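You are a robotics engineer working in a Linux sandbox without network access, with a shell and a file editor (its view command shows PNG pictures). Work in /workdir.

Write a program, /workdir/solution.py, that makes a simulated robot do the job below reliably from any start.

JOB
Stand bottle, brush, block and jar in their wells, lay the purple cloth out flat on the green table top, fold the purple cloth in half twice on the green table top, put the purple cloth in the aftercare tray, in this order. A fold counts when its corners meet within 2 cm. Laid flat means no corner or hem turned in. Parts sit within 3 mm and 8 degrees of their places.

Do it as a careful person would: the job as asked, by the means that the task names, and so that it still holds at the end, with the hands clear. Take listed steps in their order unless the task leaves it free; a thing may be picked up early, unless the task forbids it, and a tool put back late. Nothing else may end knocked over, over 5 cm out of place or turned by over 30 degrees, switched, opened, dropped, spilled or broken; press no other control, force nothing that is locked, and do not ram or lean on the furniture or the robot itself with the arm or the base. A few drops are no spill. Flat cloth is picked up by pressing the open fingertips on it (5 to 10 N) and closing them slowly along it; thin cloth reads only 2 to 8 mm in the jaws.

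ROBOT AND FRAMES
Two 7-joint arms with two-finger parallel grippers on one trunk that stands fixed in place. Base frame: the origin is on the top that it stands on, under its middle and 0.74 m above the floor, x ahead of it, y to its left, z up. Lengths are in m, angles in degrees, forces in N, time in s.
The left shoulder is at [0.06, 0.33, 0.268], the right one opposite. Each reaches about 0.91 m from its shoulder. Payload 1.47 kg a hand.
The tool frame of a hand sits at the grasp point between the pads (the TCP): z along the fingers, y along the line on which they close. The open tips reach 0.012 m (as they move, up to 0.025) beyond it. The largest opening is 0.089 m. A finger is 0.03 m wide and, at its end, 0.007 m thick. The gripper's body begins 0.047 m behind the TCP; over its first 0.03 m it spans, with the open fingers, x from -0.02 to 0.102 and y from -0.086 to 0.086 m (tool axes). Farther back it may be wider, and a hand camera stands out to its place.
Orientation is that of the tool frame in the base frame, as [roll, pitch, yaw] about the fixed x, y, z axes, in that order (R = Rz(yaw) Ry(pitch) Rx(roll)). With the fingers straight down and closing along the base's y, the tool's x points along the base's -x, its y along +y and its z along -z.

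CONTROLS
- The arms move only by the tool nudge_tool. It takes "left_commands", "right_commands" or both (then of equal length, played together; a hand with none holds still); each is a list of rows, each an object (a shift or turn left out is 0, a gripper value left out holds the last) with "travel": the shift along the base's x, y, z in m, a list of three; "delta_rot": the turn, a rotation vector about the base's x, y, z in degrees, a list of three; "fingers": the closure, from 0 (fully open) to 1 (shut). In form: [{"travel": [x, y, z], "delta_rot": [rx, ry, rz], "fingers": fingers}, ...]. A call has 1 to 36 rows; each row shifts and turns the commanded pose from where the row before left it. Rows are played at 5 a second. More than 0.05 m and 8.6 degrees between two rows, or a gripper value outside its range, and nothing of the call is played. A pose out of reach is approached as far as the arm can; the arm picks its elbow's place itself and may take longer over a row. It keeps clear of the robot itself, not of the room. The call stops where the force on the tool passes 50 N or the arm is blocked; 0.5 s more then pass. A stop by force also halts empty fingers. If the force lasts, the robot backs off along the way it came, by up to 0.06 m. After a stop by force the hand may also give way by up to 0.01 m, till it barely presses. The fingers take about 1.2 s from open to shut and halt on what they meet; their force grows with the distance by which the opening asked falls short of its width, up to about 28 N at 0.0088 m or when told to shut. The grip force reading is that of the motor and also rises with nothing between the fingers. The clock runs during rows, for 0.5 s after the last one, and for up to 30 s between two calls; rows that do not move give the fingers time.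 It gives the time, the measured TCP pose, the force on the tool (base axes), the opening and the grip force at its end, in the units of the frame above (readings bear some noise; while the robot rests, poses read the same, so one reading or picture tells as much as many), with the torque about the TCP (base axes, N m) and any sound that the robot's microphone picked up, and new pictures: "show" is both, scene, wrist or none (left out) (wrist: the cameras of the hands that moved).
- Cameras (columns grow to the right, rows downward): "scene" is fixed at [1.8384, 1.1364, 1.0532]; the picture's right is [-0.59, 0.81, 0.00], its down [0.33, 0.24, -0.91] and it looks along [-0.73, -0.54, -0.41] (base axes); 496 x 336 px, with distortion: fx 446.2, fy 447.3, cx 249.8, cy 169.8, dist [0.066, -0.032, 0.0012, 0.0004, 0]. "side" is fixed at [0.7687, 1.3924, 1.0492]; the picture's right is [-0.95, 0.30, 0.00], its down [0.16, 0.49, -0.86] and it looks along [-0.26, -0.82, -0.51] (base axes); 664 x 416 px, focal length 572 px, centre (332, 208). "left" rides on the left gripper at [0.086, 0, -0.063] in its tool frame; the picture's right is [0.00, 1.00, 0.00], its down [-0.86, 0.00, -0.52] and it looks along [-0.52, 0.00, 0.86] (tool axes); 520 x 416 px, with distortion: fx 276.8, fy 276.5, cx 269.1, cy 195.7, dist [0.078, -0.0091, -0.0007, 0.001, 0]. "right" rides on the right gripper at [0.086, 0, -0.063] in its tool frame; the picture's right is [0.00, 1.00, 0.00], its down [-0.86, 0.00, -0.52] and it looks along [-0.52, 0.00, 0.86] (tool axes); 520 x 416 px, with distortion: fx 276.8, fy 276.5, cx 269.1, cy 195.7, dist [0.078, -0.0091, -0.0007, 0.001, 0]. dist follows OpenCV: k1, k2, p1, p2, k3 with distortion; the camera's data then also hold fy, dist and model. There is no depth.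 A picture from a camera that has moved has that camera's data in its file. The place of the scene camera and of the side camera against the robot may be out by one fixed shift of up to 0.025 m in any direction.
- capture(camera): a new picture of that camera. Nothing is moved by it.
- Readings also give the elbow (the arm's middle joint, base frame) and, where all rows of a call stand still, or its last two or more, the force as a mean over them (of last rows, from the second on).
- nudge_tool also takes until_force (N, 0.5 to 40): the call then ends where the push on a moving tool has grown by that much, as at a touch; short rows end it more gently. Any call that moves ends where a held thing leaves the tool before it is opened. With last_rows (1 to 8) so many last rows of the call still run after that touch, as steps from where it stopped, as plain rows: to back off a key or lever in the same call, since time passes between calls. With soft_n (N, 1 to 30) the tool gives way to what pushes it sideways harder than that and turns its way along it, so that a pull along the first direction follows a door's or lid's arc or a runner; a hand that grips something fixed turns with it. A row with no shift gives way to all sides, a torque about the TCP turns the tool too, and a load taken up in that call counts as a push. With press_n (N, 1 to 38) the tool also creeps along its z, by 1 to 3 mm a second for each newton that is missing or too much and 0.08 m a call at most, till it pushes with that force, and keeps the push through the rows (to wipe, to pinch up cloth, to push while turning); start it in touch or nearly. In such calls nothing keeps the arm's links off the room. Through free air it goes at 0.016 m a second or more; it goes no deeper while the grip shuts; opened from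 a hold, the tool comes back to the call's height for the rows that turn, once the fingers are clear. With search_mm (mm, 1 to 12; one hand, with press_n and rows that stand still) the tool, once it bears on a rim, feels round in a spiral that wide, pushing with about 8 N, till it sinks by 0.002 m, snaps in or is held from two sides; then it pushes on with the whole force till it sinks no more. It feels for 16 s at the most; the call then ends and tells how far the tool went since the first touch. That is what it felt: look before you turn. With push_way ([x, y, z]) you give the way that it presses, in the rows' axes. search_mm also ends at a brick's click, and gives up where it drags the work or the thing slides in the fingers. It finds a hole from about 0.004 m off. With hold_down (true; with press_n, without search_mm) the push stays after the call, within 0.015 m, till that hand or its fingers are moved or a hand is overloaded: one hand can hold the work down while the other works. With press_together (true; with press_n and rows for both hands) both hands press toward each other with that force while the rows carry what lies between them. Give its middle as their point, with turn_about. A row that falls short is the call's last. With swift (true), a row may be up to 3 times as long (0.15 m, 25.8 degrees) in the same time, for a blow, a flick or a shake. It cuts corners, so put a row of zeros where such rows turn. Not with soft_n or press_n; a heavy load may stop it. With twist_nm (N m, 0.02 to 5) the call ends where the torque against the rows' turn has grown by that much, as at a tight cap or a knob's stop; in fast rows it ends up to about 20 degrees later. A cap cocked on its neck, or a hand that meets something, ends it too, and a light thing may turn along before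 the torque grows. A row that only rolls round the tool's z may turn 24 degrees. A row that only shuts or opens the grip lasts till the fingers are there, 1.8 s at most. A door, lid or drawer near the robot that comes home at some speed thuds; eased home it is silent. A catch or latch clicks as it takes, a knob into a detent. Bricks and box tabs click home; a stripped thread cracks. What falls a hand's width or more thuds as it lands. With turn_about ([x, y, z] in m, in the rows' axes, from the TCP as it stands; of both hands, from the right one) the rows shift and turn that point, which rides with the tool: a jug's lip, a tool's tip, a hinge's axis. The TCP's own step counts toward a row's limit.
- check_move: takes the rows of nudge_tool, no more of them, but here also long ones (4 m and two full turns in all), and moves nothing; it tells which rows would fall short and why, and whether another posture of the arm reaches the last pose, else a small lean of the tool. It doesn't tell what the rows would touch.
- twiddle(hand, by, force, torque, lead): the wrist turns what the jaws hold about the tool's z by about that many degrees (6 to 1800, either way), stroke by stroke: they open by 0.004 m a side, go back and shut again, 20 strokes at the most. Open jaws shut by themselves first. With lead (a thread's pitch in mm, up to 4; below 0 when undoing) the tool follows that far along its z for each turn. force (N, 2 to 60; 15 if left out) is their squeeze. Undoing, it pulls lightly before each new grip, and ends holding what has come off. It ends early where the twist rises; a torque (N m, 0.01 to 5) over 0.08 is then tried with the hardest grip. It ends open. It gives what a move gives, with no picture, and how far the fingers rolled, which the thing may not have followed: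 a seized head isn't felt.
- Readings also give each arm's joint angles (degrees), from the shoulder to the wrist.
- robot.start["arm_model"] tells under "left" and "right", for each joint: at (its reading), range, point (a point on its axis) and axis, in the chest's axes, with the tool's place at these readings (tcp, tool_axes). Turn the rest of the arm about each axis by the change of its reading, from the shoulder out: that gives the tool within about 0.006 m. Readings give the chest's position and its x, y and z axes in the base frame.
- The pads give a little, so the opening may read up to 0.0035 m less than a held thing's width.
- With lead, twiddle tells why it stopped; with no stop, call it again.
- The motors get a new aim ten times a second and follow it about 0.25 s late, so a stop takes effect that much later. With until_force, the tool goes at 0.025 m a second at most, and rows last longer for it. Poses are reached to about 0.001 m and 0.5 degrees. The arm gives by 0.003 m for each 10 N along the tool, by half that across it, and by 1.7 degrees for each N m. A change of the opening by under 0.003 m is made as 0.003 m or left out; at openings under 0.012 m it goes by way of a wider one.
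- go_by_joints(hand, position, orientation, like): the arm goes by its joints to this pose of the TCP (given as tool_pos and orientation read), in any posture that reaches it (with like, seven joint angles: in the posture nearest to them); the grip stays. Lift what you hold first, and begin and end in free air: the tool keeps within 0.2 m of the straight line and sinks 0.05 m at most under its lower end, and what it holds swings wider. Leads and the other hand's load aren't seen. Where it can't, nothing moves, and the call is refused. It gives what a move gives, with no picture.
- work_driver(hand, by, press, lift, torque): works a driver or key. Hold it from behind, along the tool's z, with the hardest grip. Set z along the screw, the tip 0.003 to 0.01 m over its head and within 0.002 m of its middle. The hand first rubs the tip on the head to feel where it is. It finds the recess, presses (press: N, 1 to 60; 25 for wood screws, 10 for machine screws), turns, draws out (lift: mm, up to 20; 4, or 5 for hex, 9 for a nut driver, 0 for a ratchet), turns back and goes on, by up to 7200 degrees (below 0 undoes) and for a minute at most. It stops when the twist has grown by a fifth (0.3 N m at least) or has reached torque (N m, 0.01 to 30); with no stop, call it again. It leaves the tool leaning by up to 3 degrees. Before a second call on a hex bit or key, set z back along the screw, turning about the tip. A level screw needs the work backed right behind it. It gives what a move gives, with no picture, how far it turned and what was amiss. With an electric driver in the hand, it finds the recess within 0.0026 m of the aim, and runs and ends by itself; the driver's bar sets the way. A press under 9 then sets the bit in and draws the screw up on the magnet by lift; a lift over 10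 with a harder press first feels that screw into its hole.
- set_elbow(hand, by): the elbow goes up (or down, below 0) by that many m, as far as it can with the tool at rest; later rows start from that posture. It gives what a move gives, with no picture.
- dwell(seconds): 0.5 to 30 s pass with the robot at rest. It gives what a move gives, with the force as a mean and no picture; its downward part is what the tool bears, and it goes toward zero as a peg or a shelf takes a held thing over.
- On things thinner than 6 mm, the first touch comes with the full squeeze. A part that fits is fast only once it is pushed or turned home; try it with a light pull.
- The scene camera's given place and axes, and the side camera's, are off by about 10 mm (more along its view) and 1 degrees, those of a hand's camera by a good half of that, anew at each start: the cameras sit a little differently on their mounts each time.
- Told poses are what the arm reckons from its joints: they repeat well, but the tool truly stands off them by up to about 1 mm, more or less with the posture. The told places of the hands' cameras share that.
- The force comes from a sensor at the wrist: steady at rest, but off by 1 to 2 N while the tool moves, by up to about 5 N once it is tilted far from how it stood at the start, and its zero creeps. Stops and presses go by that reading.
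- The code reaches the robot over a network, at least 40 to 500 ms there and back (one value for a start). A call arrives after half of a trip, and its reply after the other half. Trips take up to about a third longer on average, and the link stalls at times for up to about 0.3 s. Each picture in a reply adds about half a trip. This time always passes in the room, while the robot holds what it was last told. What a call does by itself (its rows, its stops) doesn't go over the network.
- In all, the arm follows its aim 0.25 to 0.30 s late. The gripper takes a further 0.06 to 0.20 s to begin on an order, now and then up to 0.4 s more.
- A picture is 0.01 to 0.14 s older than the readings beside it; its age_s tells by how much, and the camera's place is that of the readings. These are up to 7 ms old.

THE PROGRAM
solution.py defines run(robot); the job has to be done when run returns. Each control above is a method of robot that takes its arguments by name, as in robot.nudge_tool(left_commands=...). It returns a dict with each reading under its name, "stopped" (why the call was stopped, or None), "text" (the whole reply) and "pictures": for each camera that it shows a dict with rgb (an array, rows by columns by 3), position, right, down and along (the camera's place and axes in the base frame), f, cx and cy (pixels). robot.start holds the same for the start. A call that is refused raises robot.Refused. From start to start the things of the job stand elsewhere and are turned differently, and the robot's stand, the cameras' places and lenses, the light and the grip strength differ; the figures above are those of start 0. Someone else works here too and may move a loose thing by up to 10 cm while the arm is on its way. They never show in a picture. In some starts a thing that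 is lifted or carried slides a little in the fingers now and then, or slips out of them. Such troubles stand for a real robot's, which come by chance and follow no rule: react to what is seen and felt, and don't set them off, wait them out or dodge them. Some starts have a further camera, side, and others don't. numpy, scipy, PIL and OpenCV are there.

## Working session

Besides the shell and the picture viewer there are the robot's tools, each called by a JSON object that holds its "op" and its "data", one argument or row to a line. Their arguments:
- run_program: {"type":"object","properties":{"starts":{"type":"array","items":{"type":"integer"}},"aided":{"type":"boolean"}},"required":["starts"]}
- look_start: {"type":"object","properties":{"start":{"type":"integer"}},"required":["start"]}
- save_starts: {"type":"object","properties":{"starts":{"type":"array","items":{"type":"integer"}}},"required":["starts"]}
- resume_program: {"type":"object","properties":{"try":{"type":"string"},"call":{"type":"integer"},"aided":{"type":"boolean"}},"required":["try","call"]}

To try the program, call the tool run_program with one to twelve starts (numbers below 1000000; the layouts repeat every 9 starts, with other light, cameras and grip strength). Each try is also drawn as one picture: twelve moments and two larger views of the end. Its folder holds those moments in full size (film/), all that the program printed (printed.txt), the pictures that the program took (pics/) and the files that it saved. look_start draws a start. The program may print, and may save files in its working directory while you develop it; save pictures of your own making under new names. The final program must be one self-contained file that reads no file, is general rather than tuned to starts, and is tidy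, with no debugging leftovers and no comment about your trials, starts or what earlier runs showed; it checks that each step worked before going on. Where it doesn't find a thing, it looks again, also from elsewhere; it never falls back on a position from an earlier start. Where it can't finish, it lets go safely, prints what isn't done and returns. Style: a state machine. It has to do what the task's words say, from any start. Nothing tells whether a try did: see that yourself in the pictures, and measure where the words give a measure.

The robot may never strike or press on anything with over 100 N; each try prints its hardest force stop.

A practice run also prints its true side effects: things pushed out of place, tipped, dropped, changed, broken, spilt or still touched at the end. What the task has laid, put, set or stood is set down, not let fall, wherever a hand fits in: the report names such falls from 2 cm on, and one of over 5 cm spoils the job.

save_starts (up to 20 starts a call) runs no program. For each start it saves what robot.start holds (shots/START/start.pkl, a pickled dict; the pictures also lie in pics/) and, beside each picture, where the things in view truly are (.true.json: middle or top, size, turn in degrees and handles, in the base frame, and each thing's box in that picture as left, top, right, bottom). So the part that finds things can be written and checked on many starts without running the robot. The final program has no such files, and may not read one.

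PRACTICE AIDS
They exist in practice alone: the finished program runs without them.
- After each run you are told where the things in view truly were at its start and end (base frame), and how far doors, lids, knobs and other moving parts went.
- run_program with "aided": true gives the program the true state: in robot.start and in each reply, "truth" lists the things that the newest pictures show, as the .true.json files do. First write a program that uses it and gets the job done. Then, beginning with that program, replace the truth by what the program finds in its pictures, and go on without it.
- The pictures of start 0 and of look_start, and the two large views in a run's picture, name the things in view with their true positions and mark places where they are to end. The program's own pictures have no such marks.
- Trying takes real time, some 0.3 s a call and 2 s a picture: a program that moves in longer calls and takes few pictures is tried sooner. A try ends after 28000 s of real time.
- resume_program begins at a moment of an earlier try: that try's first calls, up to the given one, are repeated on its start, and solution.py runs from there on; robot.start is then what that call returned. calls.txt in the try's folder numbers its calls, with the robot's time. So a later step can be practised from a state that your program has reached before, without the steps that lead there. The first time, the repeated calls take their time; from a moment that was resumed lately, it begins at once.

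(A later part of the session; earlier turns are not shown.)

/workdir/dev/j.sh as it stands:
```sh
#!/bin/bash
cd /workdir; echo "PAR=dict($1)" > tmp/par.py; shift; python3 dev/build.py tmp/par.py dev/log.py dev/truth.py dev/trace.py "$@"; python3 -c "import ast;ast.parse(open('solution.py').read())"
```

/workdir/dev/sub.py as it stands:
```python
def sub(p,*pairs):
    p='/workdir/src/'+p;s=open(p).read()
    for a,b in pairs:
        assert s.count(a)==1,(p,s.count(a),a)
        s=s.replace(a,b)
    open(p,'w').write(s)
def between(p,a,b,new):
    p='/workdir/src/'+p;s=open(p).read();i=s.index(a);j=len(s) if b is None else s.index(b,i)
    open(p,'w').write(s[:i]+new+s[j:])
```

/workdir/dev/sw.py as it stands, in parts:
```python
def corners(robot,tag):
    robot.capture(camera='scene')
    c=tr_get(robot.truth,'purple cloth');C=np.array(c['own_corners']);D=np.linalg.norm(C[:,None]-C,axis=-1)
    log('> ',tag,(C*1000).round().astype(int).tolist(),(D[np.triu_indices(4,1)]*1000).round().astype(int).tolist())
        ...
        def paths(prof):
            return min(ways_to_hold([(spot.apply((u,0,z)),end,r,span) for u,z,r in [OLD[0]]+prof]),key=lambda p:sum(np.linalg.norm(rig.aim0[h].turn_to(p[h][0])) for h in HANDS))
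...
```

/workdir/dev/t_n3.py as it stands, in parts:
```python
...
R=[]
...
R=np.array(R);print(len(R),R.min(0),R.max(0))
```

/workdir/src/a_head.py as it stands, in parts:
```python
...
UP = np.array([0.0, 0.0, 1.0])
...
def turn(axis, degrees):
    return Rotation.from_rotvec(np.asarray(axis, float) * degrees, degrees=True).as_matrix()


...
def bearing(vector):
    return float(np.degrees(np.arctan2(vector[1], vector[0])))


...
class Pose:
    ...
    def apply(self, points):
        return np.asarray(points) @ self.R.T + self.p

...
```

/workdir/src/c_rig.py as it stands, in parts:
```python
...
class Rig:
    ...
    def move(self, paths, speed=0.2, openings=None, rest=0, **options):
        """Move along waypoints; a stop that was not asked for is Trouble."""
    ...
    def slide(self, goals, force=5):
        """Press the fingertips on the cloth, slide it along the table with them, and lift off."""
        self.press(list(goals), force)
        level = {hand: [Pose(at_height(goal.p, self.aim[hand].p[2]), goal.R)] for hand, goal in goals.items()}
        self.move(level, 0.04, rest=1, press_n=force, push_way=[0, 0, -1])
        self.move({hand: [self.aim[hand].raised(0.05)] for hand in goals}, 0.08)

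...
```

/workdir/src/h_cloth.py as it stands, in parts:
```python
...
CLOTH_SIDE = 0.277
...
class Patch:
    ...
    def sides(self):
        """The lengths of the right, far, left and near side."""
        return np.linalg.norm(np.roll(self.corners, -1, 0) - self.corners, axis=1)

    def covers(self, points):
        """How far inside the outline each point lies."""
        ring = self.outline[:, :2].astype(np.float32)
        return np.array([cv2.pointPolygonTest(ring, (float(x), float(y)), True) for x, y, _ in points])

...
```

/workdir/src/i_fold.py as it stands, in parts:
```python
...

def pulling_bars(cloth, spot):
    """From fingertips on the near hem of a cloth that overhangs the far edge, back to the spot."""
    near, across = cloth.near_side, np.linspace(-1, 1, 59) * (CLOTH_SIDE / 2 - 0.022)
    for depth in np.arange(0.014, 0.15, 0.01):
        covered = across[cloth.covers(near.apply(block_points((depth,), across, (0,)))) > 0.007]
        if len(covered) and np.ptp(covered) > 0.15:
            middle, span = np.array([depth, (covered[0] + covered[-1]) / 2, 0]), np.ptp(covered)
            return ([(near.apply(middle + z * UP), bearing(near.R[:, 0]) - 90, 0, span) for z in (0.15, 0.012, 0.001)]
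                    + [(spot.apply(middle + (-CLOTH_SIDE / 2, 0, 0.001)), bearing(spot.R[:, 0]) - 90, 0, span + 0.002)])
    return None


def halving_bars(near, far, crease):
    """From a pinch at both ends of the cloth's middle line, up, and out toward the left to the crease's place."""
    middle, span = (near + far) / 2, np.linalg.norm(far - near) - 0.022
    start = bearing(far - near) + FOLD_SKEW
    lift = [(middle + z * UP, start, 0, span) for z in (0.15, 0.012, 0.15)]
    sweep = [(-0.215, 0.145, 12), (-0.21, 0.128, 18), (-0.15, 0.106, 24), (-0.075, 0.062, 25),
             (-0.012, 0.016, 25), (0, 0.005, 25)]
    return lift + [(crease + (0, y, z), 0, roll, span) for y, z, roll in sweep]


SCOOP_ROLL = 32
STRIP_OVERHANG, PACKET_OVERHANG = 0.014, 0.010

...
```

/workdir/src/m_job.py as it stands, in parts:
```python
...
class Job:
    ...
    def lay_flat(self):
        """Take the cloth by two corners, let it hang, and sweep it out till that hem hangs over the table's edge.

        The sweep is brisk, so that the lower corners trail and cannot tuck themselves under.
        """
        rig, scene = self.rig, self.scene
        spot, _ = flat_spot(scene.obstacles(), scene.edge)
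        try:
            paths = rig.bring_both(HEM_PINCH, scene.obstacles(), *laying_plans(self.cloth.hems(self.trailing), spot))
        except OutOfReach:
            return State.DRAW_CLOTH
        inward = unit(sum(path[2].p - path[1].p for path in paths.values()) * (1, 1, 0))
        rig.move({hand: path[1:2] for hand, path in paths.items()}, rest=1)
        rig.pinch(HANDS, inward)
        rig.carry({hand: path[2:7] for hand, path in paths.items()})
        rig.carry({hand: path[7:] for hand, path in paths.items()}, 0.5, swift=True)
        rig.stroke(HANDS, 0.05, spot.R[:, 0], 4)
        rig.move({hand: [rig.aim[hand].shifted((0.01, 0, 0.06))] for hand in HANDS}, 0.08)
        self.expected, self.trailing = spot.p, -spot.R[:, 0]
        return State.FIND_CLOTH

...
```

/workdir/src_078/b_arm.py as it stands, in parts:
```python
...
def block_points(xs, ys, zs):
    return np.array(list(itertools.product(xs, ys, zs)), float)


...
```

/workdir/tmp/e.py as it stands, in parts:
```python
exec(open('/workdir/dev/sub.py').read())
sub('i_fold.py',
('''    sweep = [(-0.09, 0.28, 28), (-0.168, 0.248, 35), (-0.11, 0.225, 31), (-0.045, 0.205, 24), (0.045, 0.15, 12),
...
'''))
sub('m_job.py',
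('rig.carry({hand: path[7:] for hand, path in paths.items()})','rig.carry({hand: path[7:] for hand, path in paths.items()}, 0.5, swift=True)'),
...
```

```bash
cd /workdir && cat src/a_head.py src/h_cloth.py; cat dev/oh.py dev/cl.py dev/truth.py dev/trace.py dev/log.py dev/sw.py
```

```text
"""Stand four parts in their wells, lay the cloth flat, fold it twice and put it in the tray.

The job is a state machine (class Job).  Every state looks with the hand cameras,
acts, and names the next state; a step is left only after a picture has confirmed it.
Lengths are in metres, angles in degrees, positions in the robot's base frame.
"""
import collections
import copy
import enum
import itertools
from dataclasses import dataclass, field, replace

import cv2
import numpy as np
from scipy import ndimage, optimize
from scipy.spatial.transform import Rotation

UP = np.array([0.0, 0.0, 1.0])
HANDS = ("left", "right")

# The fixed room.
TABLE_X = (-0.17, 0.54)
TABLE_Y = (-0.52, 0.375)
BACK_WALL_X = -0.185
SIDE_WALL_Y = -0.53
MAST_RADIUS = 0.07
COLUMN_RADIUS = 0.048

# The gripper.
MAX_OPENING = 0.0888
TIP = 0.0255


class Trouble(Exception):
    """A step did not go as planned; the state machine decides what follows."""


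class OutOfReach(Trouble):
    """The hands cannot get at the thing as it lies."""


# ---------------------------------------------------------------- geometry

def turn(axis, degrees):
    return Rotation.from_rotvec(np.asarray(axis, float) * degrees, degrees=True).as_matrix()


def heading(degrees):
    return np.array([np.cos(np.radians(degrees)), np.sin(np.radians(degrees)), 0.0])


def bearing(vector):
    return float(np.degrees(np.arctan2(vector[1], vector[0])))


def wrap(degrees, period=360.0):
    return (degrees + period / 2) % period - period / 2


def unit(vector):
    return vector / np.maximum(np.linalg.norm(vector, axis=-1, keepdims=True), 1e-12)


def rating(entry):
    return entry[0]


def at_height(point, z):
    return np.array([point[0], point[1], z], float)


def hand_axes(yaw, tilt=0.0):
    """Fingers down.  The camera faces along `yaw`; `tilt` leans the wrist the same way."""
    return turn(UP, yaw) @ turn((0, 1, 0), tilt) @ np.diag([-1.0, 1.0, -1.0])


@dataclass(frozen=True, eq=False)
class Pose:
    p: np.ndarray
    R: np.ndarray

    def shifted(self, by):
        return Pose(self.p + by, self.R)

    def raised(self, dz):
        return self.shifted(dz * UP)

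    def nudged(self, by):
        """Shifted by by[:3] and turned by by[3:], both in its own axes."""
        return self @ Pose(by[:3], turn(by[3:], 1))

    def apply(self, points):
        return np.asarray(points) @ self.R.T + self.p

    def local(self, points):
        return (np.asarray(points) - self.p) @ self.R

    def __matmul__(self, other):
        return Pose(self.apply(other.p), self.R @ other.R)

    def inverse(self):
        return Pose(-self.p @ self.R, self.R.T)

    def turn_to(self, other):
        return Rotation.from_matrix(other.R @ self.R.T).as_rotvec(degrees=True)

    def toward(self, other, share):
        return Pose(self.p + share * (other.p - self.p), turn(self.turn_to(other), share) @ self.R)


def sample_path(poses, step=0.02, step_turn=6.0):
    """The poses after the first on a polyline, at most a step apart."""
    samples = []
    for a, b in zip(poses, poses[1:]):
        size = max(np.linalg.norm(b.p - a.p) / step, np.linalg.norm(a.turn_to(b)) / step_turn)
        count = max(1, int(np.ceil(size)))
        samples += [a.toward(b, (k + 1) / count) for k in range(count)]
    return samples


@dataclass(frozen=True, eq=False)
class Box:
    """An obstacle: a box with rounded upright edges, standing on the origin of its pose."""
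    pose: Pose
    size: tuple
    rounding: float = 0.0

    def distance(self, points):
        half = np.array(self.size) / 2
        over = np.abs(self.pose.local(points) - half[2] * UP) - half
        flat = over[..., :2] + self.rounding
        side = (np.linalg.norm(np.maximum(flat, 0), axis=-1) + np.minimum(flat.max(-1), 0)
                - self.rounding)
        both = np.stack([side, over[..., 2]], -1)
        return np.linalg.norm(np.maximum(both, 0), axis=-1) + np.minimum(both.max(-1), 0)


# ---------------------------------------------------------------- the cloth's outline

CLOTH_SIDE = 0.277
BLUR = 0.004  # what the rounding of its corners in a picture takes off a side


@dataclass(frozen=True, eq=False)
class Patch:
    """The cloth as one picture shows it: its outline on the table, counterclockwise, 2 mm a point."""
    outline: np.ndarray
    whole: bool

    @staticmethod
    def seen_in(view, z=0.002):
        purple = cv2.morphologyEx((view.labels == PURPLE).astype(np.uint8), cv2.MORPH_OPEN, np.ones((3, 3)))
        mask = cv2.dilate(purple, np.ones((5, 5))) & (view.tint[..., 1] > 0.22)
        mask = cv2.resize(cv2.GaussianBlur(mask * 255.0, (0, 0), 0.7), None, fx=2, fy=2) > 110
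        contours = cv2.findContours(mask.astype(np.uint8), cv2.RETR_EXTERNAL, cv2.CHAIN_APPROX_NONE)[0]
        for contour in sorted(contours, key=cv2.contourArea, reverse=True)[:3]:
            pixels = contour[:, 0] / 2 - 0.25
            ring = view.on_plane(np.vstack([pixels, pixels[:1]]), z) * (1, 1, 0)
            area = cv2.contourArea(ring[:, :2].astype(np.float32), oriented=True)
            if abs(area) > 0.003 and over_table(ring).mean() > 0.3:
                ring = ndimage.gaussian_filter1d(ring[::int(np.sign(area))], 1.5, axis=0, mode="wrap")
                run = np.r_[0, np.cumsum(np.linalg.norm(np.diff(ring, axis=0), axis=1))]
                outline = np.stack([np.interp(np.arange(0, run[-1], 0.002), run, axis) for axis in ring.T], 1)
                near = pixels[:, None] + block_points((-4, 4), (-4, 4), (0,))[:, :2]
                return Patch(outline, not (view.label_at(near) == HIDDEN).any())
        return None

    @property
    def area(self):
        return cv2.contourArea(self.outline[:, :2].astype(np.float32))

    @property
    def middle(self):
        return (self.outline.min(0) + self.outline.max(0)) / 2

    @property
    def angle(self):
        return wrap(cv2.minAreaRect(self.outline[:, :2].astype(np.float32))[2], 90)

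    @property
    def near_side(self):
        """The middle of the near side of the tightest rectangle round it, facing the far one."""
        R = turn(UP, self.angle)
        low, high = (self.outline @ R).min(0), (self.outline @ R).max(0)
        return Pose(R @ (low[0], (low[1] + high[1]) / 2, 0), R)

    @property
    def far_side(self):
        """The middle of its far side, with the axes of near_side."""
        near = self.near_side
        local = near.local(self.outline)
        middle = local[(np.abs(local[:, 1]) < 0.03) & (local[:, 0] > local[:, 0].mean())]
        return near @ Pose(np.array([np.median(middle[:, 0]), 0, 0]), np.eye(3))

    @property
    def corners(self):
        """The outermost points toward the near right, far right, far left and near left."""
        diagonals = np.array([heading(self.angle + k) for k in (-135, -45, 45, 135)])
        return self.outline[(self.outline @ diagonals.T).argmax(0)]

    @property
    def sides(self):
        """The lengths of the right, far, left and near side."""
        return np.linalg.norm(np.roll(self.corners, -1, 0) - self.corners, axis=1)

    def covers(self, points):
        """How far inside the outline each point lies."""
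        ring = self.outline[:, :2].astype(np.float32)
        return np.array([cv2.pointPolygonTest(ring, (float(x), float(y)), True) for x, y, _ in points])

    def is_rectangle(self, length, width, tolerance):
        """Whether it is an even rectangle of that length along x and that width, with all its corners."""
        corners = self.corners
        diagonals = np.linalg.norm(corners[:2] - corners[2:], axis=1)
        quad = cv2.contourArea(corners[:, :2].astype(np.float32))
        length, width = length - BLUR, width - BLUR
        return (np.abs(self.sides - (length, width, length, width)).max() < tolerance
                and np.abs(diagonals - np.hypot(length, width)).max() < 1.3 * tolerance
                and abs(self.area - quad) < tolerance * (length + width) / 2)

    def hems(self, facing):
        """Pairs of corners with a whole side of the cloth between them, as (flaw, corner, corner).

        The flaw is the smaller, the cleaner a side is and the more it looks along `facing`.
        Going from the first corner to the second, the cloth lies on the right.
        """
        ring = self.outline
        back, ahead = unit(np.roll(ring, 10, 0) - ring), unit(np.roll(ring, -10, 0) - ring)
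        sharp = np.sum(back * ahead, 1) - 2 * (np.cross(ahead, back)[:, 2] < 0)
        tips = np.flatnonzero((sharp == ndimage.maximum_filter1d(sharp, 17, mode="wrap")) & (sharp > -0.65))
        found = []
        for i, j in itertools.permutations(tips, 2):
            edge = np.roll(ring, -i, 0)[:(j - i) % len(ring) + 1]
            length, inward = np.linalg.norm(ring[j] - ring[i]), np.cross(UP, unit(ring[j] - ring[i]))
            flaw = (abs(length - CLOTH_SIDE) + 0.5 * np.abs((edge - ring[i]) @ inward).max()
                    + 0.015 * (abs(sharp[i]) + abs(sharp[j])) + 0.008 * (1 + inward @ facing))
            if flaw < 0.09 and 0.17 < length < CLOTH_SIDE + 0.015:
                found.append((flaw, ring[j], ring[i]))
        print('hems', [(round(f, 3), a[:2].round(3).tolist(), b[:2].round(3).tolist()) for f, a, b in sorted(found, key=rating)[:3]])
        return sorted(found, key=rating)[:3]


class TableEdge:
    """The table's far edge, along the y axis of its pose."""

    @staticmethod
    def outline(view, pose):
        return Portion(TableEdge.Top, low=(-0.001, -0.2, -1), high=(1, 0.2, 1)).outline(view, pose)

    class Top:
        @staticmethod
        def outline(view, pose):
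            return visible_samples(view, pose, rectangle(0.05, 0.21, 0)[[0, 1, 3, 2]] - (0.05, 0, 0), (1, 1, 1), PURPLE)


# oh.py FIRST_RUN : overhang after LAY_FLAT, and how high the trailing corners stand
import glob,re,ast,sys,numpy as np
R=[]
for f in sorted(glob.glob('runs/*/log.txt')):
    if int(f[5:8])<int(sys.argv[1]): continue
    first=True
    for l in open(f):
        if l.startswith('> TRUE cloth') and ' dist' in l:
            C=np.array(ast.literal_eval(l[13:l.index(' dist')]))
            if C[:,2].min()<-25:
                z=np.sort(C[:,2]);R.append((f[5:16],first,*map(int,z)));first=False
a=np.array([r[2:] for r in R if r[1]]);b=np.array([r[2:] for r in R if not r[1]]+[[0]*4])
print(len(a),'first',np.percentile(a[:,0],[0,10,50,90,100]),np.percentile(a[:,1],[0,10,50,90,100]),'top',np.sort(a[:,3])[::-1][:14])
print(len(b),'later',np.percentile(b[:,0],[0,10,50,90,100]))
print([r for r in R if r[1] and r[5]>5])
# cl.py RUN... : rectified top views of every FIND_CLOTH capture
exec(open('/workdir/dev/data.py').read())
def top(v,x0=0.14,x1=0.58,y0=-0.36,y1=0.08,res=0.00115,z=0.002):
    xs=np.arange(x1,x0,-res);ys=np.arange(y1,y0,-res)
    P=np.stack(np.broadcast_arrays(xs[:,None],ys[None,:],z),-1);px=v.project(P).astype(np.float32)
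    im=cv2.remap(bgr(v),px[...,0],px[...,1],cv2.INTER_CUBIC)
    c=v.truth and tr_get(v.truth,'purple cloth')
    if c:
        for p in c['own_corners']: cv2.circle(im,(int((y1-p[1])/res),int((x1-p[0])/res)),4,(0,255,255),1)
    return im
if __name__=='__main__':
    ims=[]
    for a in sys.argv[1:]:
        run,_,ns=a.partition(':');V,fit=calibrated(run)
        for n,v in V.items():
            if (str(n) in ns.split(',')) if ns else (v.tag=='FIND_CLOTH' and v.hand=='right'):
                im=top(v);cv2.putText(im,'%s #%d'%(run,n),(3,14),0,0.45,(0,0,0),1);ims.append(im)
    while len(ims)%4: ims.append(ims[0]*0)
    cv2.imwrite('/workdir/tmp/m.png',np.vstack([np.hstack(ims[i:i+4]) for i in range(0,len(ims),4)]))
NAMES={'bottle':'chain wash bottle','brush':'chain brush','block':'buffing block','jar':'polish jar'}
def tr_get(truth,name):
    for t in truth:
        if t['name']==name and 'centre' in t: return t
def tr_pose(truth,name):
    t=tr_get(truth,NAMES.get(name,name))
    if t is None: return None
    return Pose(np.array([*t['centre'][:2],t['foot_top_z'][0]]),turn(UP,t['yaw']-90))
# dev wrapper: logs states, prints and calls into log.txt
import builtins,traceback
np.set_printoptions(precision=4,suppress=True,linewidth=200)
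def print(*a,**k): log('>',*a)
_step=Job.step
def step(self,state):
    self.rig.robot.tag=state.name;t=time.process_time()
    log('STATE',state.name,self.rig.reading.get('time_s'),'n',self.rig.robot.n)
    if state.name in PAR.get('stop',()): return State.DONE
    r=_step(self,state)
    T=self.rig.robot.truth;c=T and tr_get(T,'purple cloth')
    if c and state.name in('FIND_CLOTH','CHECK_TRAY'):
        C=np.array(c['own_corners']);D=np.linalg.norm(C[:,None]-C,axis=-1)
        log('> TRUE cloth',(C*1000).round().astype(int).tolist(),'dist',(D[np.triu_indices(4,1)]*1000).round().astype(int).tolist(),{k:v for k,v in c.items() if 'open' in k})
    if time.process_time()-t>3: log('  cpu %.1f'%(time.process_time()-t))
    return r
Job.step=step
def run(robot):
    try: Job(Logged(robot)).run()
    except Exception: log(traceback.format_exc())
_seat=Scene.well_in_view
def well_in_view(self,view,part,held):
    r=_seat(self,view,part,held);T=LOGGED[0].truth
    if T and tr_pose(T,part.name) and tr_pose(T,'aftercare tray'):
        t=tr_pose(T,part.name).p-part.seat(tr_pose(T,'aftercare tray')).p
        log('> TRUE',part.name,'err of held-seat (mm)',(1e3*((held.p-r.p)-t)).round(1))
    return r
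Scene.well_in_view=well_in_view
LOGGED=[]
def run(robot):
    try: LOGGED.append(Logged(robot));j=Job(LOGGED[0]);j.steps_done=PAR.get('folds',-1)+1;j.run()
    except Exception: log(traceback.format_exc())
_play=Rig.play
def play(self,rows,**o):
    r=_play(self,rows,**o)
    if self.robot.tag in PAR.get('film',()) and min(self.pose(h).p[2] for h in rows)<PAR.get('filmz',0.1):
        for h in rows: self.robot.capture(camera=h)
        c=self.robot.truth and tr_get(self.robot.truth,'purple cloth')
        if c: log('  corners',(np.array(c['own_corners'])*1000).round().astype(int).tolist())
    return r
Rig.play=play
def run(robot):
    try:
        LOGGED.append(Logged(robot));j=Job(LOGGED[0]);j.steps_done=PAR.get('folds',-1)+1
        if 'begin' not in PAR: return j.run()
        d=pickle.load(open('/workdir/tmp/prep_%s.pkl'%__import__('re').search(r'start(\d+)',__import__('os').getcwd())[1],'rb'))
        for h in HANDS: j.rig.cameras[h].mount,j.rig.cameras[h].tint=d[h][:2];j.rig.cameras[h].seat=Pose(*d[h][4:])
        j.scene.board=Pose(*d['left'][2:4]);j.scene.tray=Pose(*d['right'][2:4]);j.scene.edge=0.544
        T=LOGGED[0].truth or []
        j.scene.tray=tr_pose(T,'aftercare tray') or j.scene.tray;j.scene.board=tr_pose(T,'wooden tray') or j.scene.board
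        if 'PART' not in PAR['begin']: j.scene.seated=set(PARTS);j.expected=np.array(PAR.get('at',(0.36,-0.11,0)))
        state=State[PAR['begin']]
        while state is not State.DONE: state=j.step(state)
    except Exception: log(traceback.format_exc())
import pickle,time,sys
LOG=open('log.txt','w')
def log(*a):
    LOG.write(" ".join(map(str,a))+"\n");LOG.flush()
class Logged:
    def __init__(s,robot):
        s._r=robot;s.start=dict(robot.start);s.Refused=robot.Refused;s.truth=robot.start.get('truth');s.n=0;s.last=robot.start;s.tag=''
        if 'arm_model' not in s.start or 'left' not in s.start['pictures'] or 'right' not in s.start['pictures']:
            s.start['pictures']={h:robot.capture(camera=h)['pictures'][h] for h in HANDS}
            s.start['arm_model']=pickle.load(open('/workdir/shots/0/start.pkl','rb'))['arm_model']
    def __getattr__(s,name):
        def call(**k):
            s.n+=1
            try: r=getattr(s._r,name)(**k)
            except s.Refused as e:
                log('  REFUSED',name,e,{a:np.round(b,3).tolist() for a,b in k.items() if a in('position','like')}); raise
            s.truth=r.get('truth') or s.truth
            if 'time_s' in r: s.last=r
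            if name=='capture':
                pickle.dump(dict(pic=r['pictures'][k['camera']],cam=k['camera'],truth=s.truth,last={a:b for a,b in s.last.items() if a not in('pictures','text')},tag=s.tag,n=s.n),open('v%03d_%s.pkl'%(s.n,k['camera']),'wb'))
                log('  #%d capture'%s.n,k['camera'],s.tag)
            elif name=='check_move': log('  check',r['text'][:300])
            else:
                hs=[k['hand']] if 'hand' in k else [h for h in HANDS if h+'_commands' in k]
                o={a:b for a,b in k.items() if a not in('left_commands','right_commands','position','orientation','hand','like')}
                log('  #%d %.0fs %s'%(s.n,r['time_s'],name[:5]),o or '',*['%s p%s F%s w%.4f q%s'%(h[0],r[h+'_tool_pos'],r[h+'_force'],r[h+'_grip_width'],[round(x) for x in r[h+'_joint angles']]) for h in hs],('STOP '+r['stopped'].split(';')[0]) if r['stopped'] else '',r['text'].split('time_s')[0].strip() if not r['stopped'] else '',*[l for l in r['text'].split('\n') if 'sound' in l or 'heard' in l])
            return r
        return call
def corners(robot,tag):
    robot.capture(camera='scene')
    c=tr_get(robot.truth,'purple cloth');C=np.array(c['own_corners']);D=np.linalg.norm(C[:,None]-C,axis=-1)
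    log('> ',tag,(C*1000).round().astype(int).tolist(),(D[np.triu_indices(4,1)]*1000).round().astype(int).tolist())
END=[(0.122,0.085,0),(0.155,0.05,0)]
OLD=[(-0.168,0.248,35),(-0.11,0.225,31),(-0.045,0.205,24),(0.045,0.15,12)]+END
SH=[(-0.168,0.236,35),(-0.02,0.212,22),(0.06,0.16,10)]+END
SH2=[(-0.168,0.234,35),(0.0,0.216,20),(0.075,0.16,8)]+END
def run(robot):
    try:
        robot=Logged(robot);rig=Rig(robot)
        L,R=(rig.aim[h].apply(TIP*UP) for h in HANDS);mid=(L+R)/2;end=bearing(R-L);span=np.linalg.norm(R-L)
        Rz=turn(UP,end+90);spot=Pose(at_height(mid,0)+0.168*Rz[:,0],Rz)
        def paths(prof):
            return min(ways_to_hold([(spot.apply((u,0,z)),end,r,span) for u,z,r in [OLD[0]]+prof]),key=lambda p:sum(np.linalg.norm(rig.aim0[h].turn_to(p[h][0])) for h in HANDS))
        rig.aim0=dict(rig.aim)
        for name,prof,speed in PAR['V']:
            prof=globals()[prof] if isinstance(prof,str) else prof
            p=paths(prof)
            rig.move({h:p[h][1:2] for h in HANDS},0.1,rest=4)
            corners(robot,'   hang')
            rig.move({h:p[h][2:] for h in HANDS},speed,rest=2,**({'swift':True} if speed>0.25 else {}))
            corners(robot,name)
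            p=paths([(0.08,0.15,10),(0,0.28,15),(-0.09,0.28,28),OLD[0]])
            rig.move({h:p[h][1:] for h in HANDS},0.12,rest=2)
    except Exception: log(traceback.format_exc())
def rows(self,paths,speed,_rows=Rig.rows):
    if speed<1: return _rows(self,paths,speed)
    return {h:[{'travel':(b.p-a.p).tolist(),'delta_rot':a.turn_to(b).tolist()} for a,b in zip([self.aim[h]]+p,p)] for h,p in paths.items()}
Rig.rows=rows
def FL(step,z0=0.248):
    P=np.array([(-0.168,z0,35),(-0.11,0.225+0.7*(z0-0.248),31),(-0.045,0.205+0.3*(z0-0.248),24),(0.045,0.15,12),(0.122,0.085,0),(0.155,0.05,0)])
    s=np.r_[0,np.cumsum(np.linalg.norm(np.diff(P[:,:2],axis=0),axis=1))]
    at=np.r_[np.arange(0,s[3]+0.03,step)];at=np.r_[at,np.linspace(at[-1],s[-1],5)[1:]]
    return [tuple(np.interp(a,s,P[:,k]) for k in range(3)) for a in at]
F6,F8,F10,F13=FL(0.06),FL(0.08),FL(0.1),FL(0.125)
```

```bash
cd /workdir && for s in 97 99; do echo == $s; grep -E "STATE (LAY|PULL|FOLD|SHIFT|STOW|DRAW)|TRUE cloth|^> cloth" runs/090_start$s/log.txt | cut -c1-230; done; python3 dev/cl.py 090_start97 090_start99
```

```text
== 97
> cloth [[0.2023, 0.1463], [0.4656, 0.1618], [0.4628, 0.3257], [0.1958, 0.2985]] [0.2637 0.1639 0.2683 0.1524] 0.603
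> TRUE cloth [[443, 186, 3], [467, 328, 3], [196, 299, 1], [204, 145, 7]] dist [144, 272, 243, 273, 320, 154] {'lies_open': 0.61}
STATE DRAW_CLOTH 191.6 n 96
> cloth [[0.3452, -0.3043], [0.4886, -0.1957], [0.4481, -0.0012], [0.1854, -0.0815]] [0.1798 0.1986 0.2747 0.2742] 0.764
> TRUE cloth [[425, -180, 1], [450, 0, 3], [182, -82, 1], [325, -241, 1]] dist [182, 262, 117, 280, 271, 214] {'lies_open': 0.78}
STATE LAY_FLAT 226.2 n 109
> cloth [[0.3408, -0.2752], [0.5494, -0.2701], [0.547, -0.0033], [0.3359, -0.0026]] [0.2087 0.2668 0.211  0.2727] 0.751
> TRUE cloth [[339, -277, 2], [550, -278, -66], [558, -4, -66], [344, -8, 21]] dist [222, 357, 270, 274, 351, 231] {'lies_open': 0.79}
STATE PULL_BACK 272.5 n 128
> cloth [[0.2516, -0.2806], [0.5241, -0.2835], [0.5247, -0.0075], [0.2523, -0.0063]] [0.2725 0.276  0.2725 0.2743] 0.981
> TRUE cloth [[251, -283, 2], [527, -284, 1], [528, -6, 1], [253, -8, 10]] dist [276, 392, 275, 278, 389, 275] {'lies_open': 1.0}
STATE FOLD_ONCE 319.7 n 149
> cloth [[0.2565, -0.1582], [0.5335, -0.1592], [0.539, -0.022], [0.2593, -0.0237]] [0.277  0.1374 0.2797 0.1346] 0.502
> TRUE cloth [[256, -161, 3], [532, -160, 3], [535, -161, 1], [273, -145, 1]] dist [276, 279, 23, 4, 259, 262] {'lies_open': 0.52}
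STATE SHIFT_CLOTH 377.4 n 171
> cloth [[0.2791, -0.158], [0.5553, -0.1634], [0.5622, -0.0204], [0.2817, -0.0236]] [0.2763 0.1432 0.2806 0.1344] 0.501
> TRUE cloth [[279, -160, 4], [556, -161, 4], [557, -161, -3], [295, -144, 1]] dist [277, 278, 23, 7, 262, 263] {'lies_open': 0.53}
STATE FOLD_TWICE 404.3 n 186
> cloth [[0.2701, -0.1573], [0.4104, -0.1735], [0.4148, -0.0322], [0.2764, -0.0218]] [0.1411 0.1414 0.1388 0.1357] 0.256
> TRUE cloth [[273, -160, 3], [269, -158, 4], [280, -162, 10], [292, -145, 1]] dist [5, 10, 24, 13, 27, 23] {'lies_open': 0.27}
STATE SHIFT_CLOTH 445.2 n 201
> cloth [[0.4144, -0.1671], [0.5587, -0.1725], [0.553, -0.0273], [0.4137, -0.0308]] [0.1444 0.1453 0.1394 0.1362] 0.262
> TRUE cloth [[417, -169, 4], [413, -167, 4], [424, -170, 9], [434, -153, 1]] dist [4, 9, 24, 12, 25, 21] {'lies_open': 0.27}
STATE STOW_CLOTH 464.7 n 209
> cloth [[0.3437, -0.4728], [0.4816, -0.4656], [0.4789, -0.3276], [0.3449, -0.3343]] [0.1381 0.138  0.1342 0.1385] 0.252
> TRUE cloth [[342, -336, 8], [344, -333, 9], [341, -343, 11], [345, -338, 5]] dist [4, 8, 5, 11, 6, 9] {'lies_open': 0.28}
== 99
> cloth [[0.204, 0.1438], [0.4681, 0.1563], [0.4619, 0.3267], [0.195, 0.2986]] [0.2644 0.1706 0.2683 0.1551] 0.607
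> TRUE cloth [[457, 168, 1], [467, 327, 3], [196, 300, 1], [206, 143, 7]] dist [159, 292, 252, 272, 319, 157] {'lies_open': 0.62}
STATE DRAW_CLOTH 247.6 n 96
> cloth [[0.2573, -0.2205], [0.5088, -0.2229], [0.4866, -0.0136], [0.2171, -0.0458]] [0.2515 0.2104 0.2714 0.1793] 0.796
> TRUE cloth [[486, -179, 1], [489, -13, 3], [214, -45, 1], [311, -217, 1]] dist [166, 303, 179, 277, 271, 197] {'lies_open': 0.81}
STATE LAY_FLAT 280.9 n 109
> cloth [[0.3195, -0.266], [0.5542, -0.2764], [0.5518, -0.0103], [0.3355, 0.0042]] [0.2349 0.2661 0.2167 0.2707] 0.81
> TRUE cloth [[317, -267, 1], [555, -286, -39], [559, -11, -56], [346, -2, 23]] dist [242, 357, 267, 276, 358, 227] {'lies_open': 0.85}
STATE PULL_BACK 324.0 n 128
> cloth [[0.2304, -0.2615], [0.5014, -0.2839], [0.523, -0.0116], [0.2633, 0.0117]] [0.2719 0.2731 0.2607 0.2752] 0.978
> TRUE cloth [[228, -263, 1], [503, -287, 2], [525, -10, 1], [265, -1, 13]] dist [276, 390, 265, 278, 372, 260] {'lies_open': 1.0}
STATE LAY_FLAT 371.9 n 152
> cloth [[0.3246, -0.2669], [0.5469, -0.2772], [0.5465, -0.007], [0.3414, -0.0051]] [0.2225 0.2702 0.2052 0.2623] 0.763
> TRUE cloth [[322, -269, 1], [556, -286, -47], [551, -11, -69], [354, -7, 13]] dist [239, 352, 264, 276, 350, 213] {'lies_open': 0.83}
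STATE PULL_BACK 425.1 n 175
> cloth [[0.2303, -0.2616], [0.5009, -0.2891], [0.5298, -0.0149], [0.2677, 0.0103]] [0.272  0.2758 0.2634 0.2744] 0.984
> TRUE cloth [[230, -265, 1], [503, -291, 2], [532, -13, 1], [270, -3, 12]] dist [274, 393, 265, 280, 371, 262] {'lies_open': 1.0}
STATE FOLD_ONCE 477.4 n 200
> cloth [[0.2542, -0.1561], [0.5307, -0.1557], [0.5371, -0.0189], [0.2564, -0.0191]] [0.2765 0.1369 0.2807 0.137 ] 0.502
> TRUE cloth [[254, -159, 1], [529, -159, 3], [532, -157, 1], [270, -142, 1]] dist [275, 278, 23, 4, 260, 262] {'lies_open': 0.52}
STATE SHIFT_CLOTH 529.9 n 222
> cloth [[0.2794, -0.1551], [0.5533, -0.1608], [0.56, -0.0189], [0.2794, -0.0193]] [0.274  0.1421 0.2806 0.1358] 0.502
> TRUE cloth [[277, -157, 1], [553, -160, 4], [556, -158, -1], [294, -140, 1]] dist [276, 279, 24, 6, 260, 263] {'lies_open': 0.52}
STATE FOLD_TWICE 550.1 n 233
> cloth [[0.2756, -0.1546], [0.4111, -0.1626], [0.4162, -0.023], [0.2788, -0.0108]] [0.1357 0.1397 0.1379 0.1438] 0.256
> TRUE cloth [[275, -156, 1], [272, -148, 6], [281, -150, 9], [291, -139, 1]] dist [10, 12, 23, 10, 22, 17] {'lies_open': 0.27}
STATE SHIFT_CLOTH 592.3 n 248
> cloth [[0.4146, -0.1618], [0.553, -0.1646], [0.5498, -0.0211], [0.4116, -0.0192]] [0.1384 0.1435 0.1382 0.1426] 0.26
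> TRUE cloth [[415, -165, 1], [411, -158, 6], [421, -159, 9], [430, -148, 1]] dist [9, 12, 23, 10, 22, 16] {'lies_open': 0.28}
STATE STOW_CLOTH 611.0 n 256
> cloth [[0.2969, -0.4689], [0.4361, -0.4765], [0.4514, -0.3412], [0.3089, -0.3341]] [0.1394 0.1362 0.1427 0.1353] 0.253
> TRUE cloth [[308, -332, 7], [316, -329, 9], [315, -338, 11], [313, -336, 5]] dist [9, 10, 7, 9, 9, 7] {'lies_open': 0.27}
```

View /workdir/tmp/m.png

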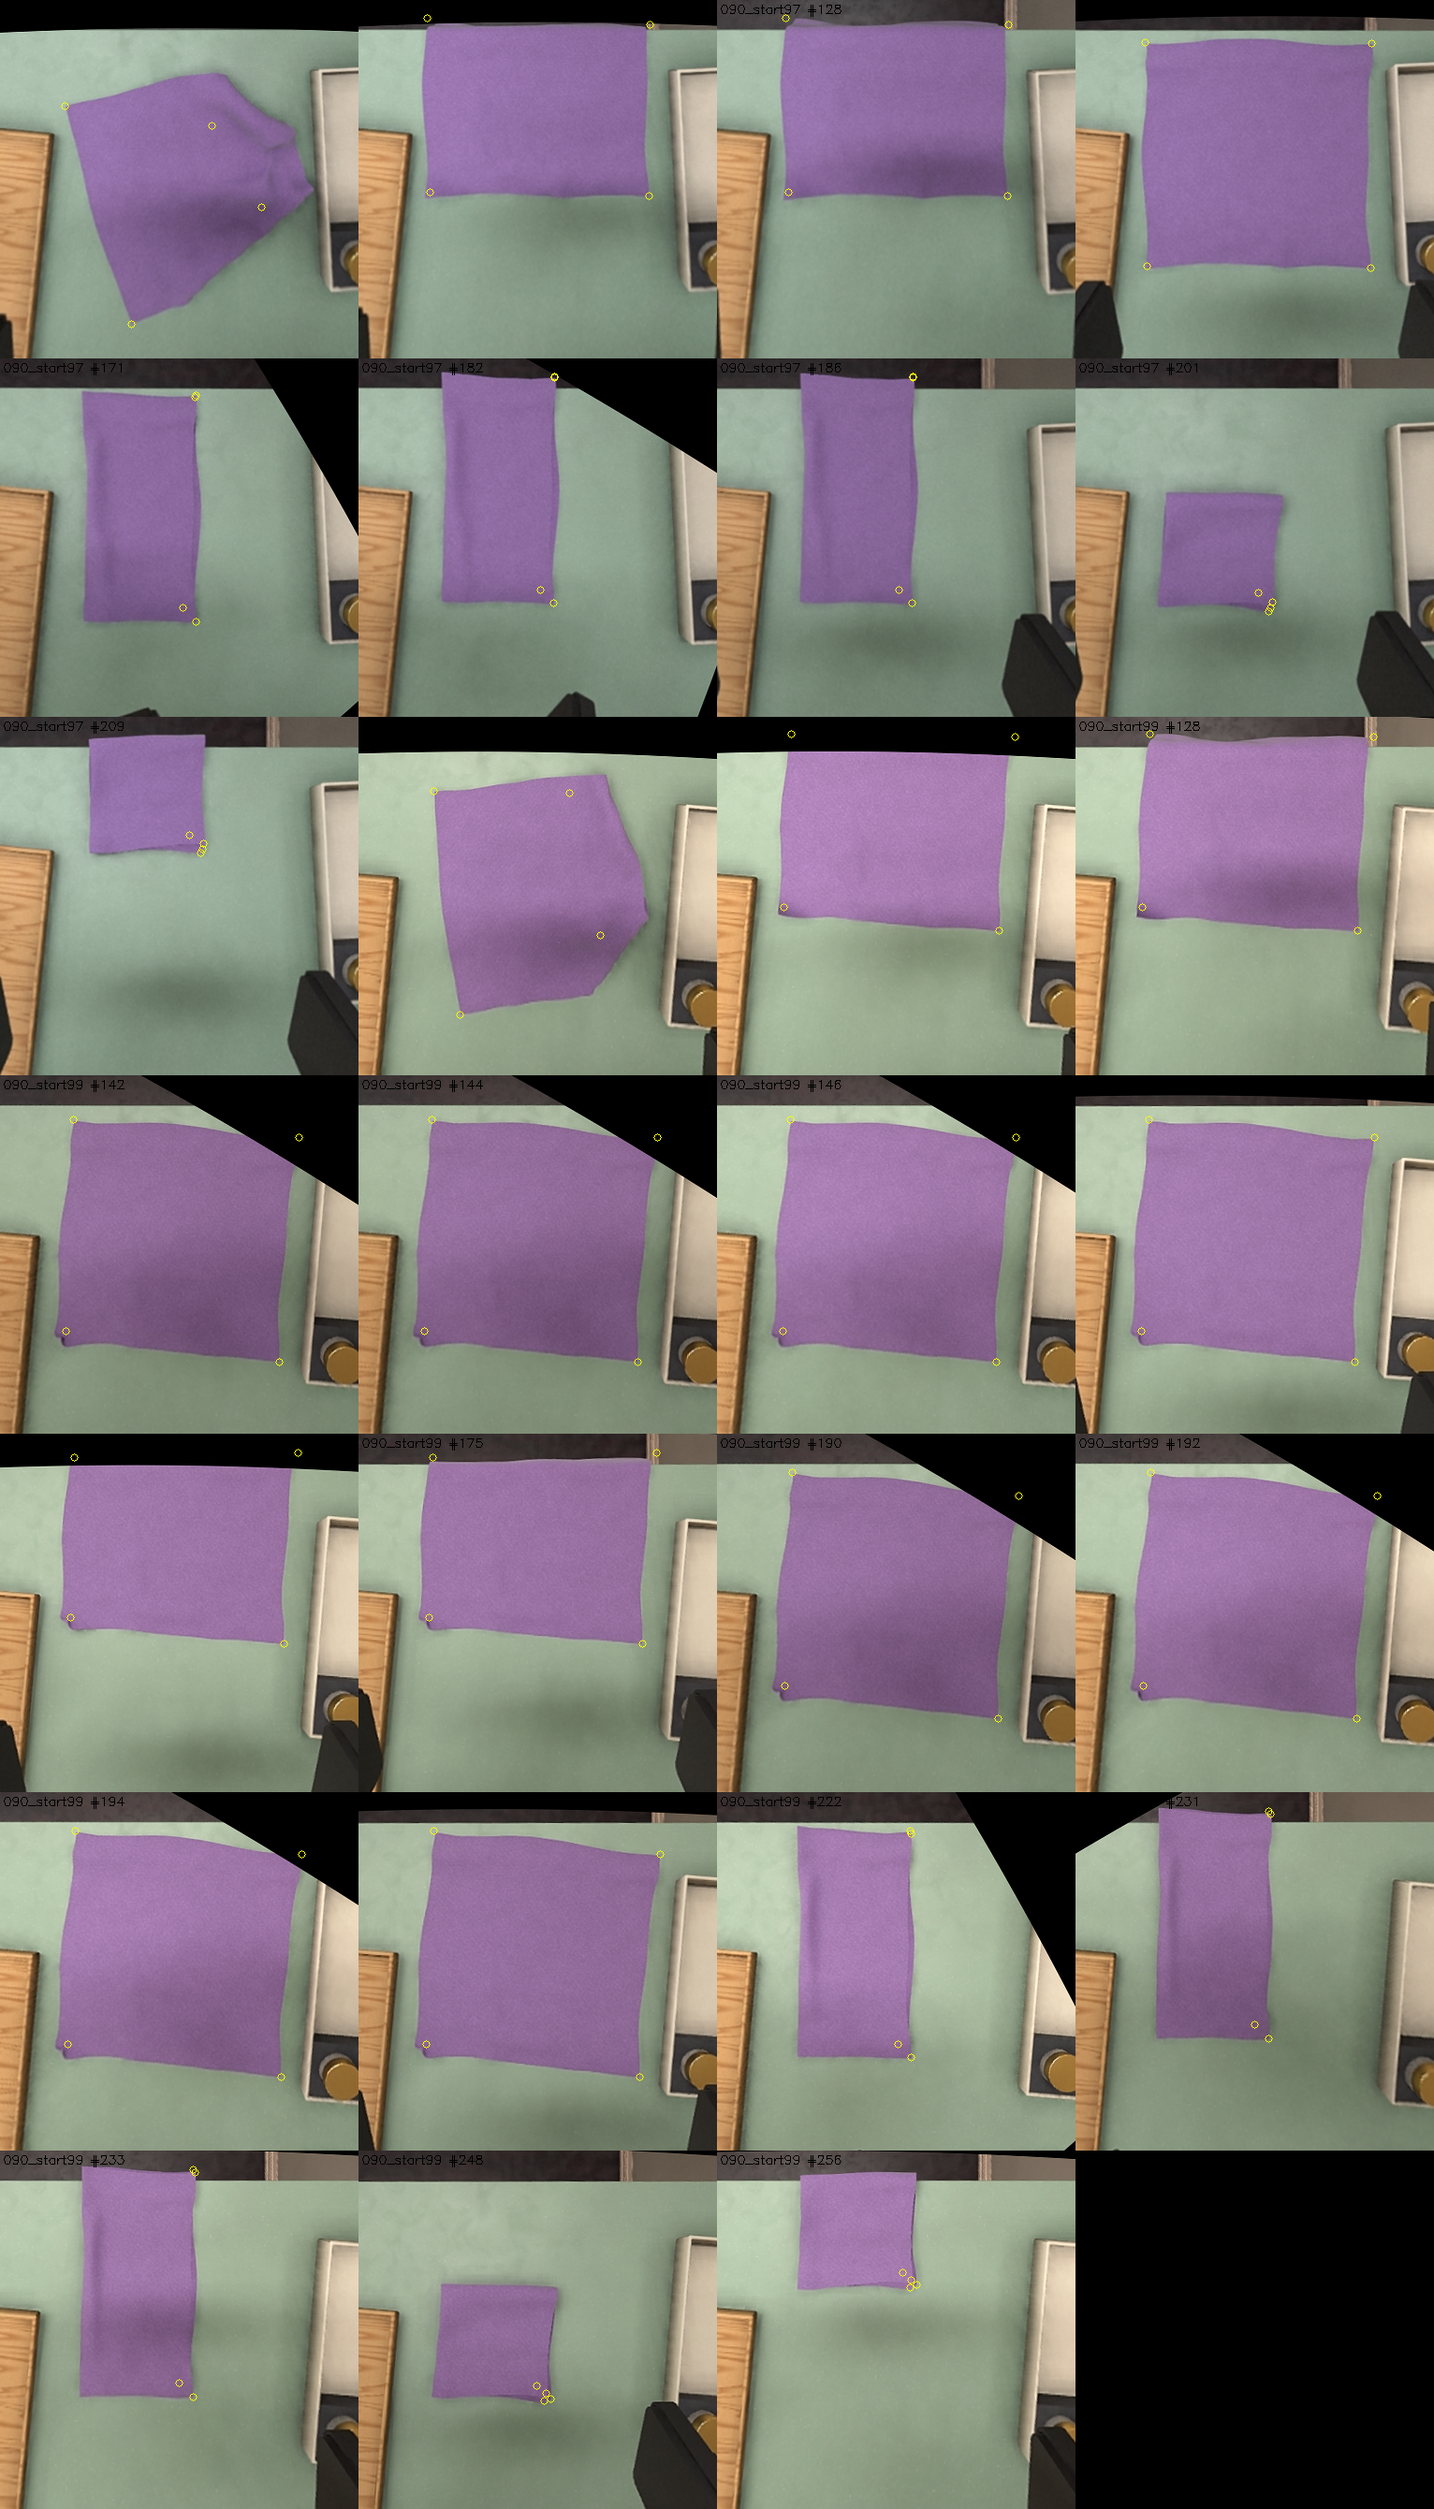

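```bash
cd /workdir && cat dev/sub.py dev/prep.py && python3 - <<'E'
exec(open('dev/sub.py').read())
between('i_fold.py','def pulling_bars','def halving_bars','''def pulling_bars(cloth, spot):
    """Fingertips stroke the near corners outward, press on them, and draw the cloth back to the spot.

    Where the near hem is not whole, they press on the nearest stretch of cloth that is wide enough.
    """
    def bars(near, down, hold, span, inner_span):
        start, end = bearing(near.R[:, 0]) - 90, bearing(spot.R[:, 0]) - 90
        return [(near.apply(down + 0.15 * UP), start, 0, inner_span), (near.apply(down), start, 0, inner_span),
                (near.apply(hold), start, 0, span), (spot.apply(hold - (CLOTH_SIDE / 2, 0, 0)), end, 0, span + 0.002)]

    right, left = cloth.corners[[0, 3]]
    if abs(cloth.sides[3] - CLOTH_SIDE) < 0.025:
        near = Pose((right + left) / 2, turn(UP, bearing(left - right) - 90))
        return bars(near, np.array([0.035, 0, 0.004]), np.array([0.007, 0, 0.004]), CLOTH_SIDE - 0.024, CLOTH_SIDE - 0.085)
    near, across = cloth.near_side, np.linspace(-1, 1, 59) * (CLOTH_SIDE / 2 - 0.022)
    for depth in np.arange(0.014, 0.15, 0.01):
        covered = across[cloth.covers(near.apply(block_points((depth,), across, (0,)))) > 0.007]
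        if len(covered) and np.ptp(covered) > 0.15:
            hold = np.array([depth, (covered[0] + covered[-1]) / 2, 0.012])
            return bars(near, hold + 0.01 * UP, hold, np.ptp(covered), np.ptp(covered))
    return None


''')
sub('m_job.py',('''        rig.move({hand: path[1:2] for hand, path in paths.items()}, rest=1)
        rig.slide({hand: path[3] for hand, path in paths.items()})''','''        rig.move({hand: path[1:2] for hand, path in paths.items()}, 0.12, rest=1)
        rig.move({hand: path[2:3] for hand, path in paths.items()}, 0.04, rest=1)
        rig.slide({hand: path[3] for hand, path in paths.items()})'''))
E
grep -c REFUSED runs/090_start9[79]/log.txt; python3 dev/prep.py 090_start99; python3 dev/prep.py 090_start97; dev/j.sh "begin='FIND_CLOTH',at=(0.42,-0.13,0),stop=('SHIFT_CLOTH','FOLD_TWICE')"
```

```text
def sub(p,*pairs):
    p='/workdir/src/'+p;s=open(p).read()
    for a,b in pairs:
        assert s.count(a)==1,(p,s.count(a),a)
        s=s.replace(a,b)
    open(p,'w').write(s)
def between(p,a,b,new):
    p='/workdir/src/'+p;s=open(p).read();i=s.index(a);j=len(s) if b is None else s.index(b,i)
    open(p,'w').write(s[:i]+new+s[j:])
# prep.py RUN.. : what a resumed job needs (camera mounts, tints, trays) -> tmp/prep_START.pkl
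exec(open('/workdir/dev/data.py').read())
for run in sys.argv[1:]:
    V=views_of(run,only=set(range(24)));out={}
    for hand,thing in (('left',WoodenTray),('right',Tray)):
        S=[v for v in V if v.hand==hand and v.tag=='SURVEY'][:2]
        p=calibrate_on(S,thing);out[hand]=(S[0].camera.mount,S[0].camera.tint,p.p,p.R,S[0].camera.seat.p,S[0].camera.seat.R)
    pickle.dump(out,open('/workdir/tmp/prep_%s.pkl'%run.split('start')[1],'wb'))
runs/090_start97/log.txt:0
runs/090_start99/log.txt:1
```

{"op": "resume_program", "data": {
  "try": "090_start99",
  "call": 128,
  "aided": true
}}

```text
start 99: the program ran to its end; ended at 425 s after 56 calls; force stops 0; side effects: none; picture: runs/091_start99/film.png
truly, at the start (base frame, m): aftercare tray middle [0.339, -0.394, 0.014], turned 86.0 degrees; chain wash bottle middle [0.187, -0.213, 0.04], turned 103.0 degrees; chain brush middle [0.267, -0.153, 0.038], turned 98.0 degrees; buffing block middle [0.357, -0.254, 0.03], turned 100.0 degrees; polish jar middle [0.466, -0.194, 0.021], turned 91.0 degrees; purple cloth middle [0.341, 0.231, 0.013], its own corners [[0.457, 0.168, 0.001], [0.467, 0.327, 0.003], [0.196, 0.3, 0.001], [0.206, 0.143, 0.007]], 62% lying open; green table top top [0.185, -0.073, 0.0], turned -90.0 degrees; aftercare tray top [0.371, -0.396, 0.004], turned -94.0 degrees; wooden tray middle [0.228, 0.145, 0.009], turned 85.0 degrees
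truly, at the end (base frame, m): aftercare tray middle [0.338, -0.395, 0.014], turned 85.0 degrees; chain wash bottle middle [0.24, -0.454, 0.044], turned 102.0 degrees; chain brush middle [0.244, -0.412, 0.042], turned 78.0 degrees; buffing block middle [0.248, -0.374, 0.034], turned 85.0 degrees; polish jar middle [0.251, -0.327, 0.025], turned 91.0 degrees; purple cloth middle [0.396, -0.083, 0.002], its own corners [[0.256, -0.15, 0.001], [0.533, -0.15, 0.003], [0.533, -0.148, 0.001], [0.273, -0.134, 0.001]], 52% lying open; green table top top [0.185, -0.073, 0.0], turned -90.0 degrees; aftercare tray top [0.37, -0.398, 0.004], turned -95.0 degrees; wooden tray middle [0.228, 0.145, 0.009], turned 85.0 degrees; battery pack middle [0.27, 0.468, 0.025], turned 90.0 degrees; red lead middle [0.385, 0.538, 0.003]; yellow lead middle [0.465, 0.538, 0.003]; lens stand middle [0.269, 0.57, 0.055], turned 90.0 degrees
```

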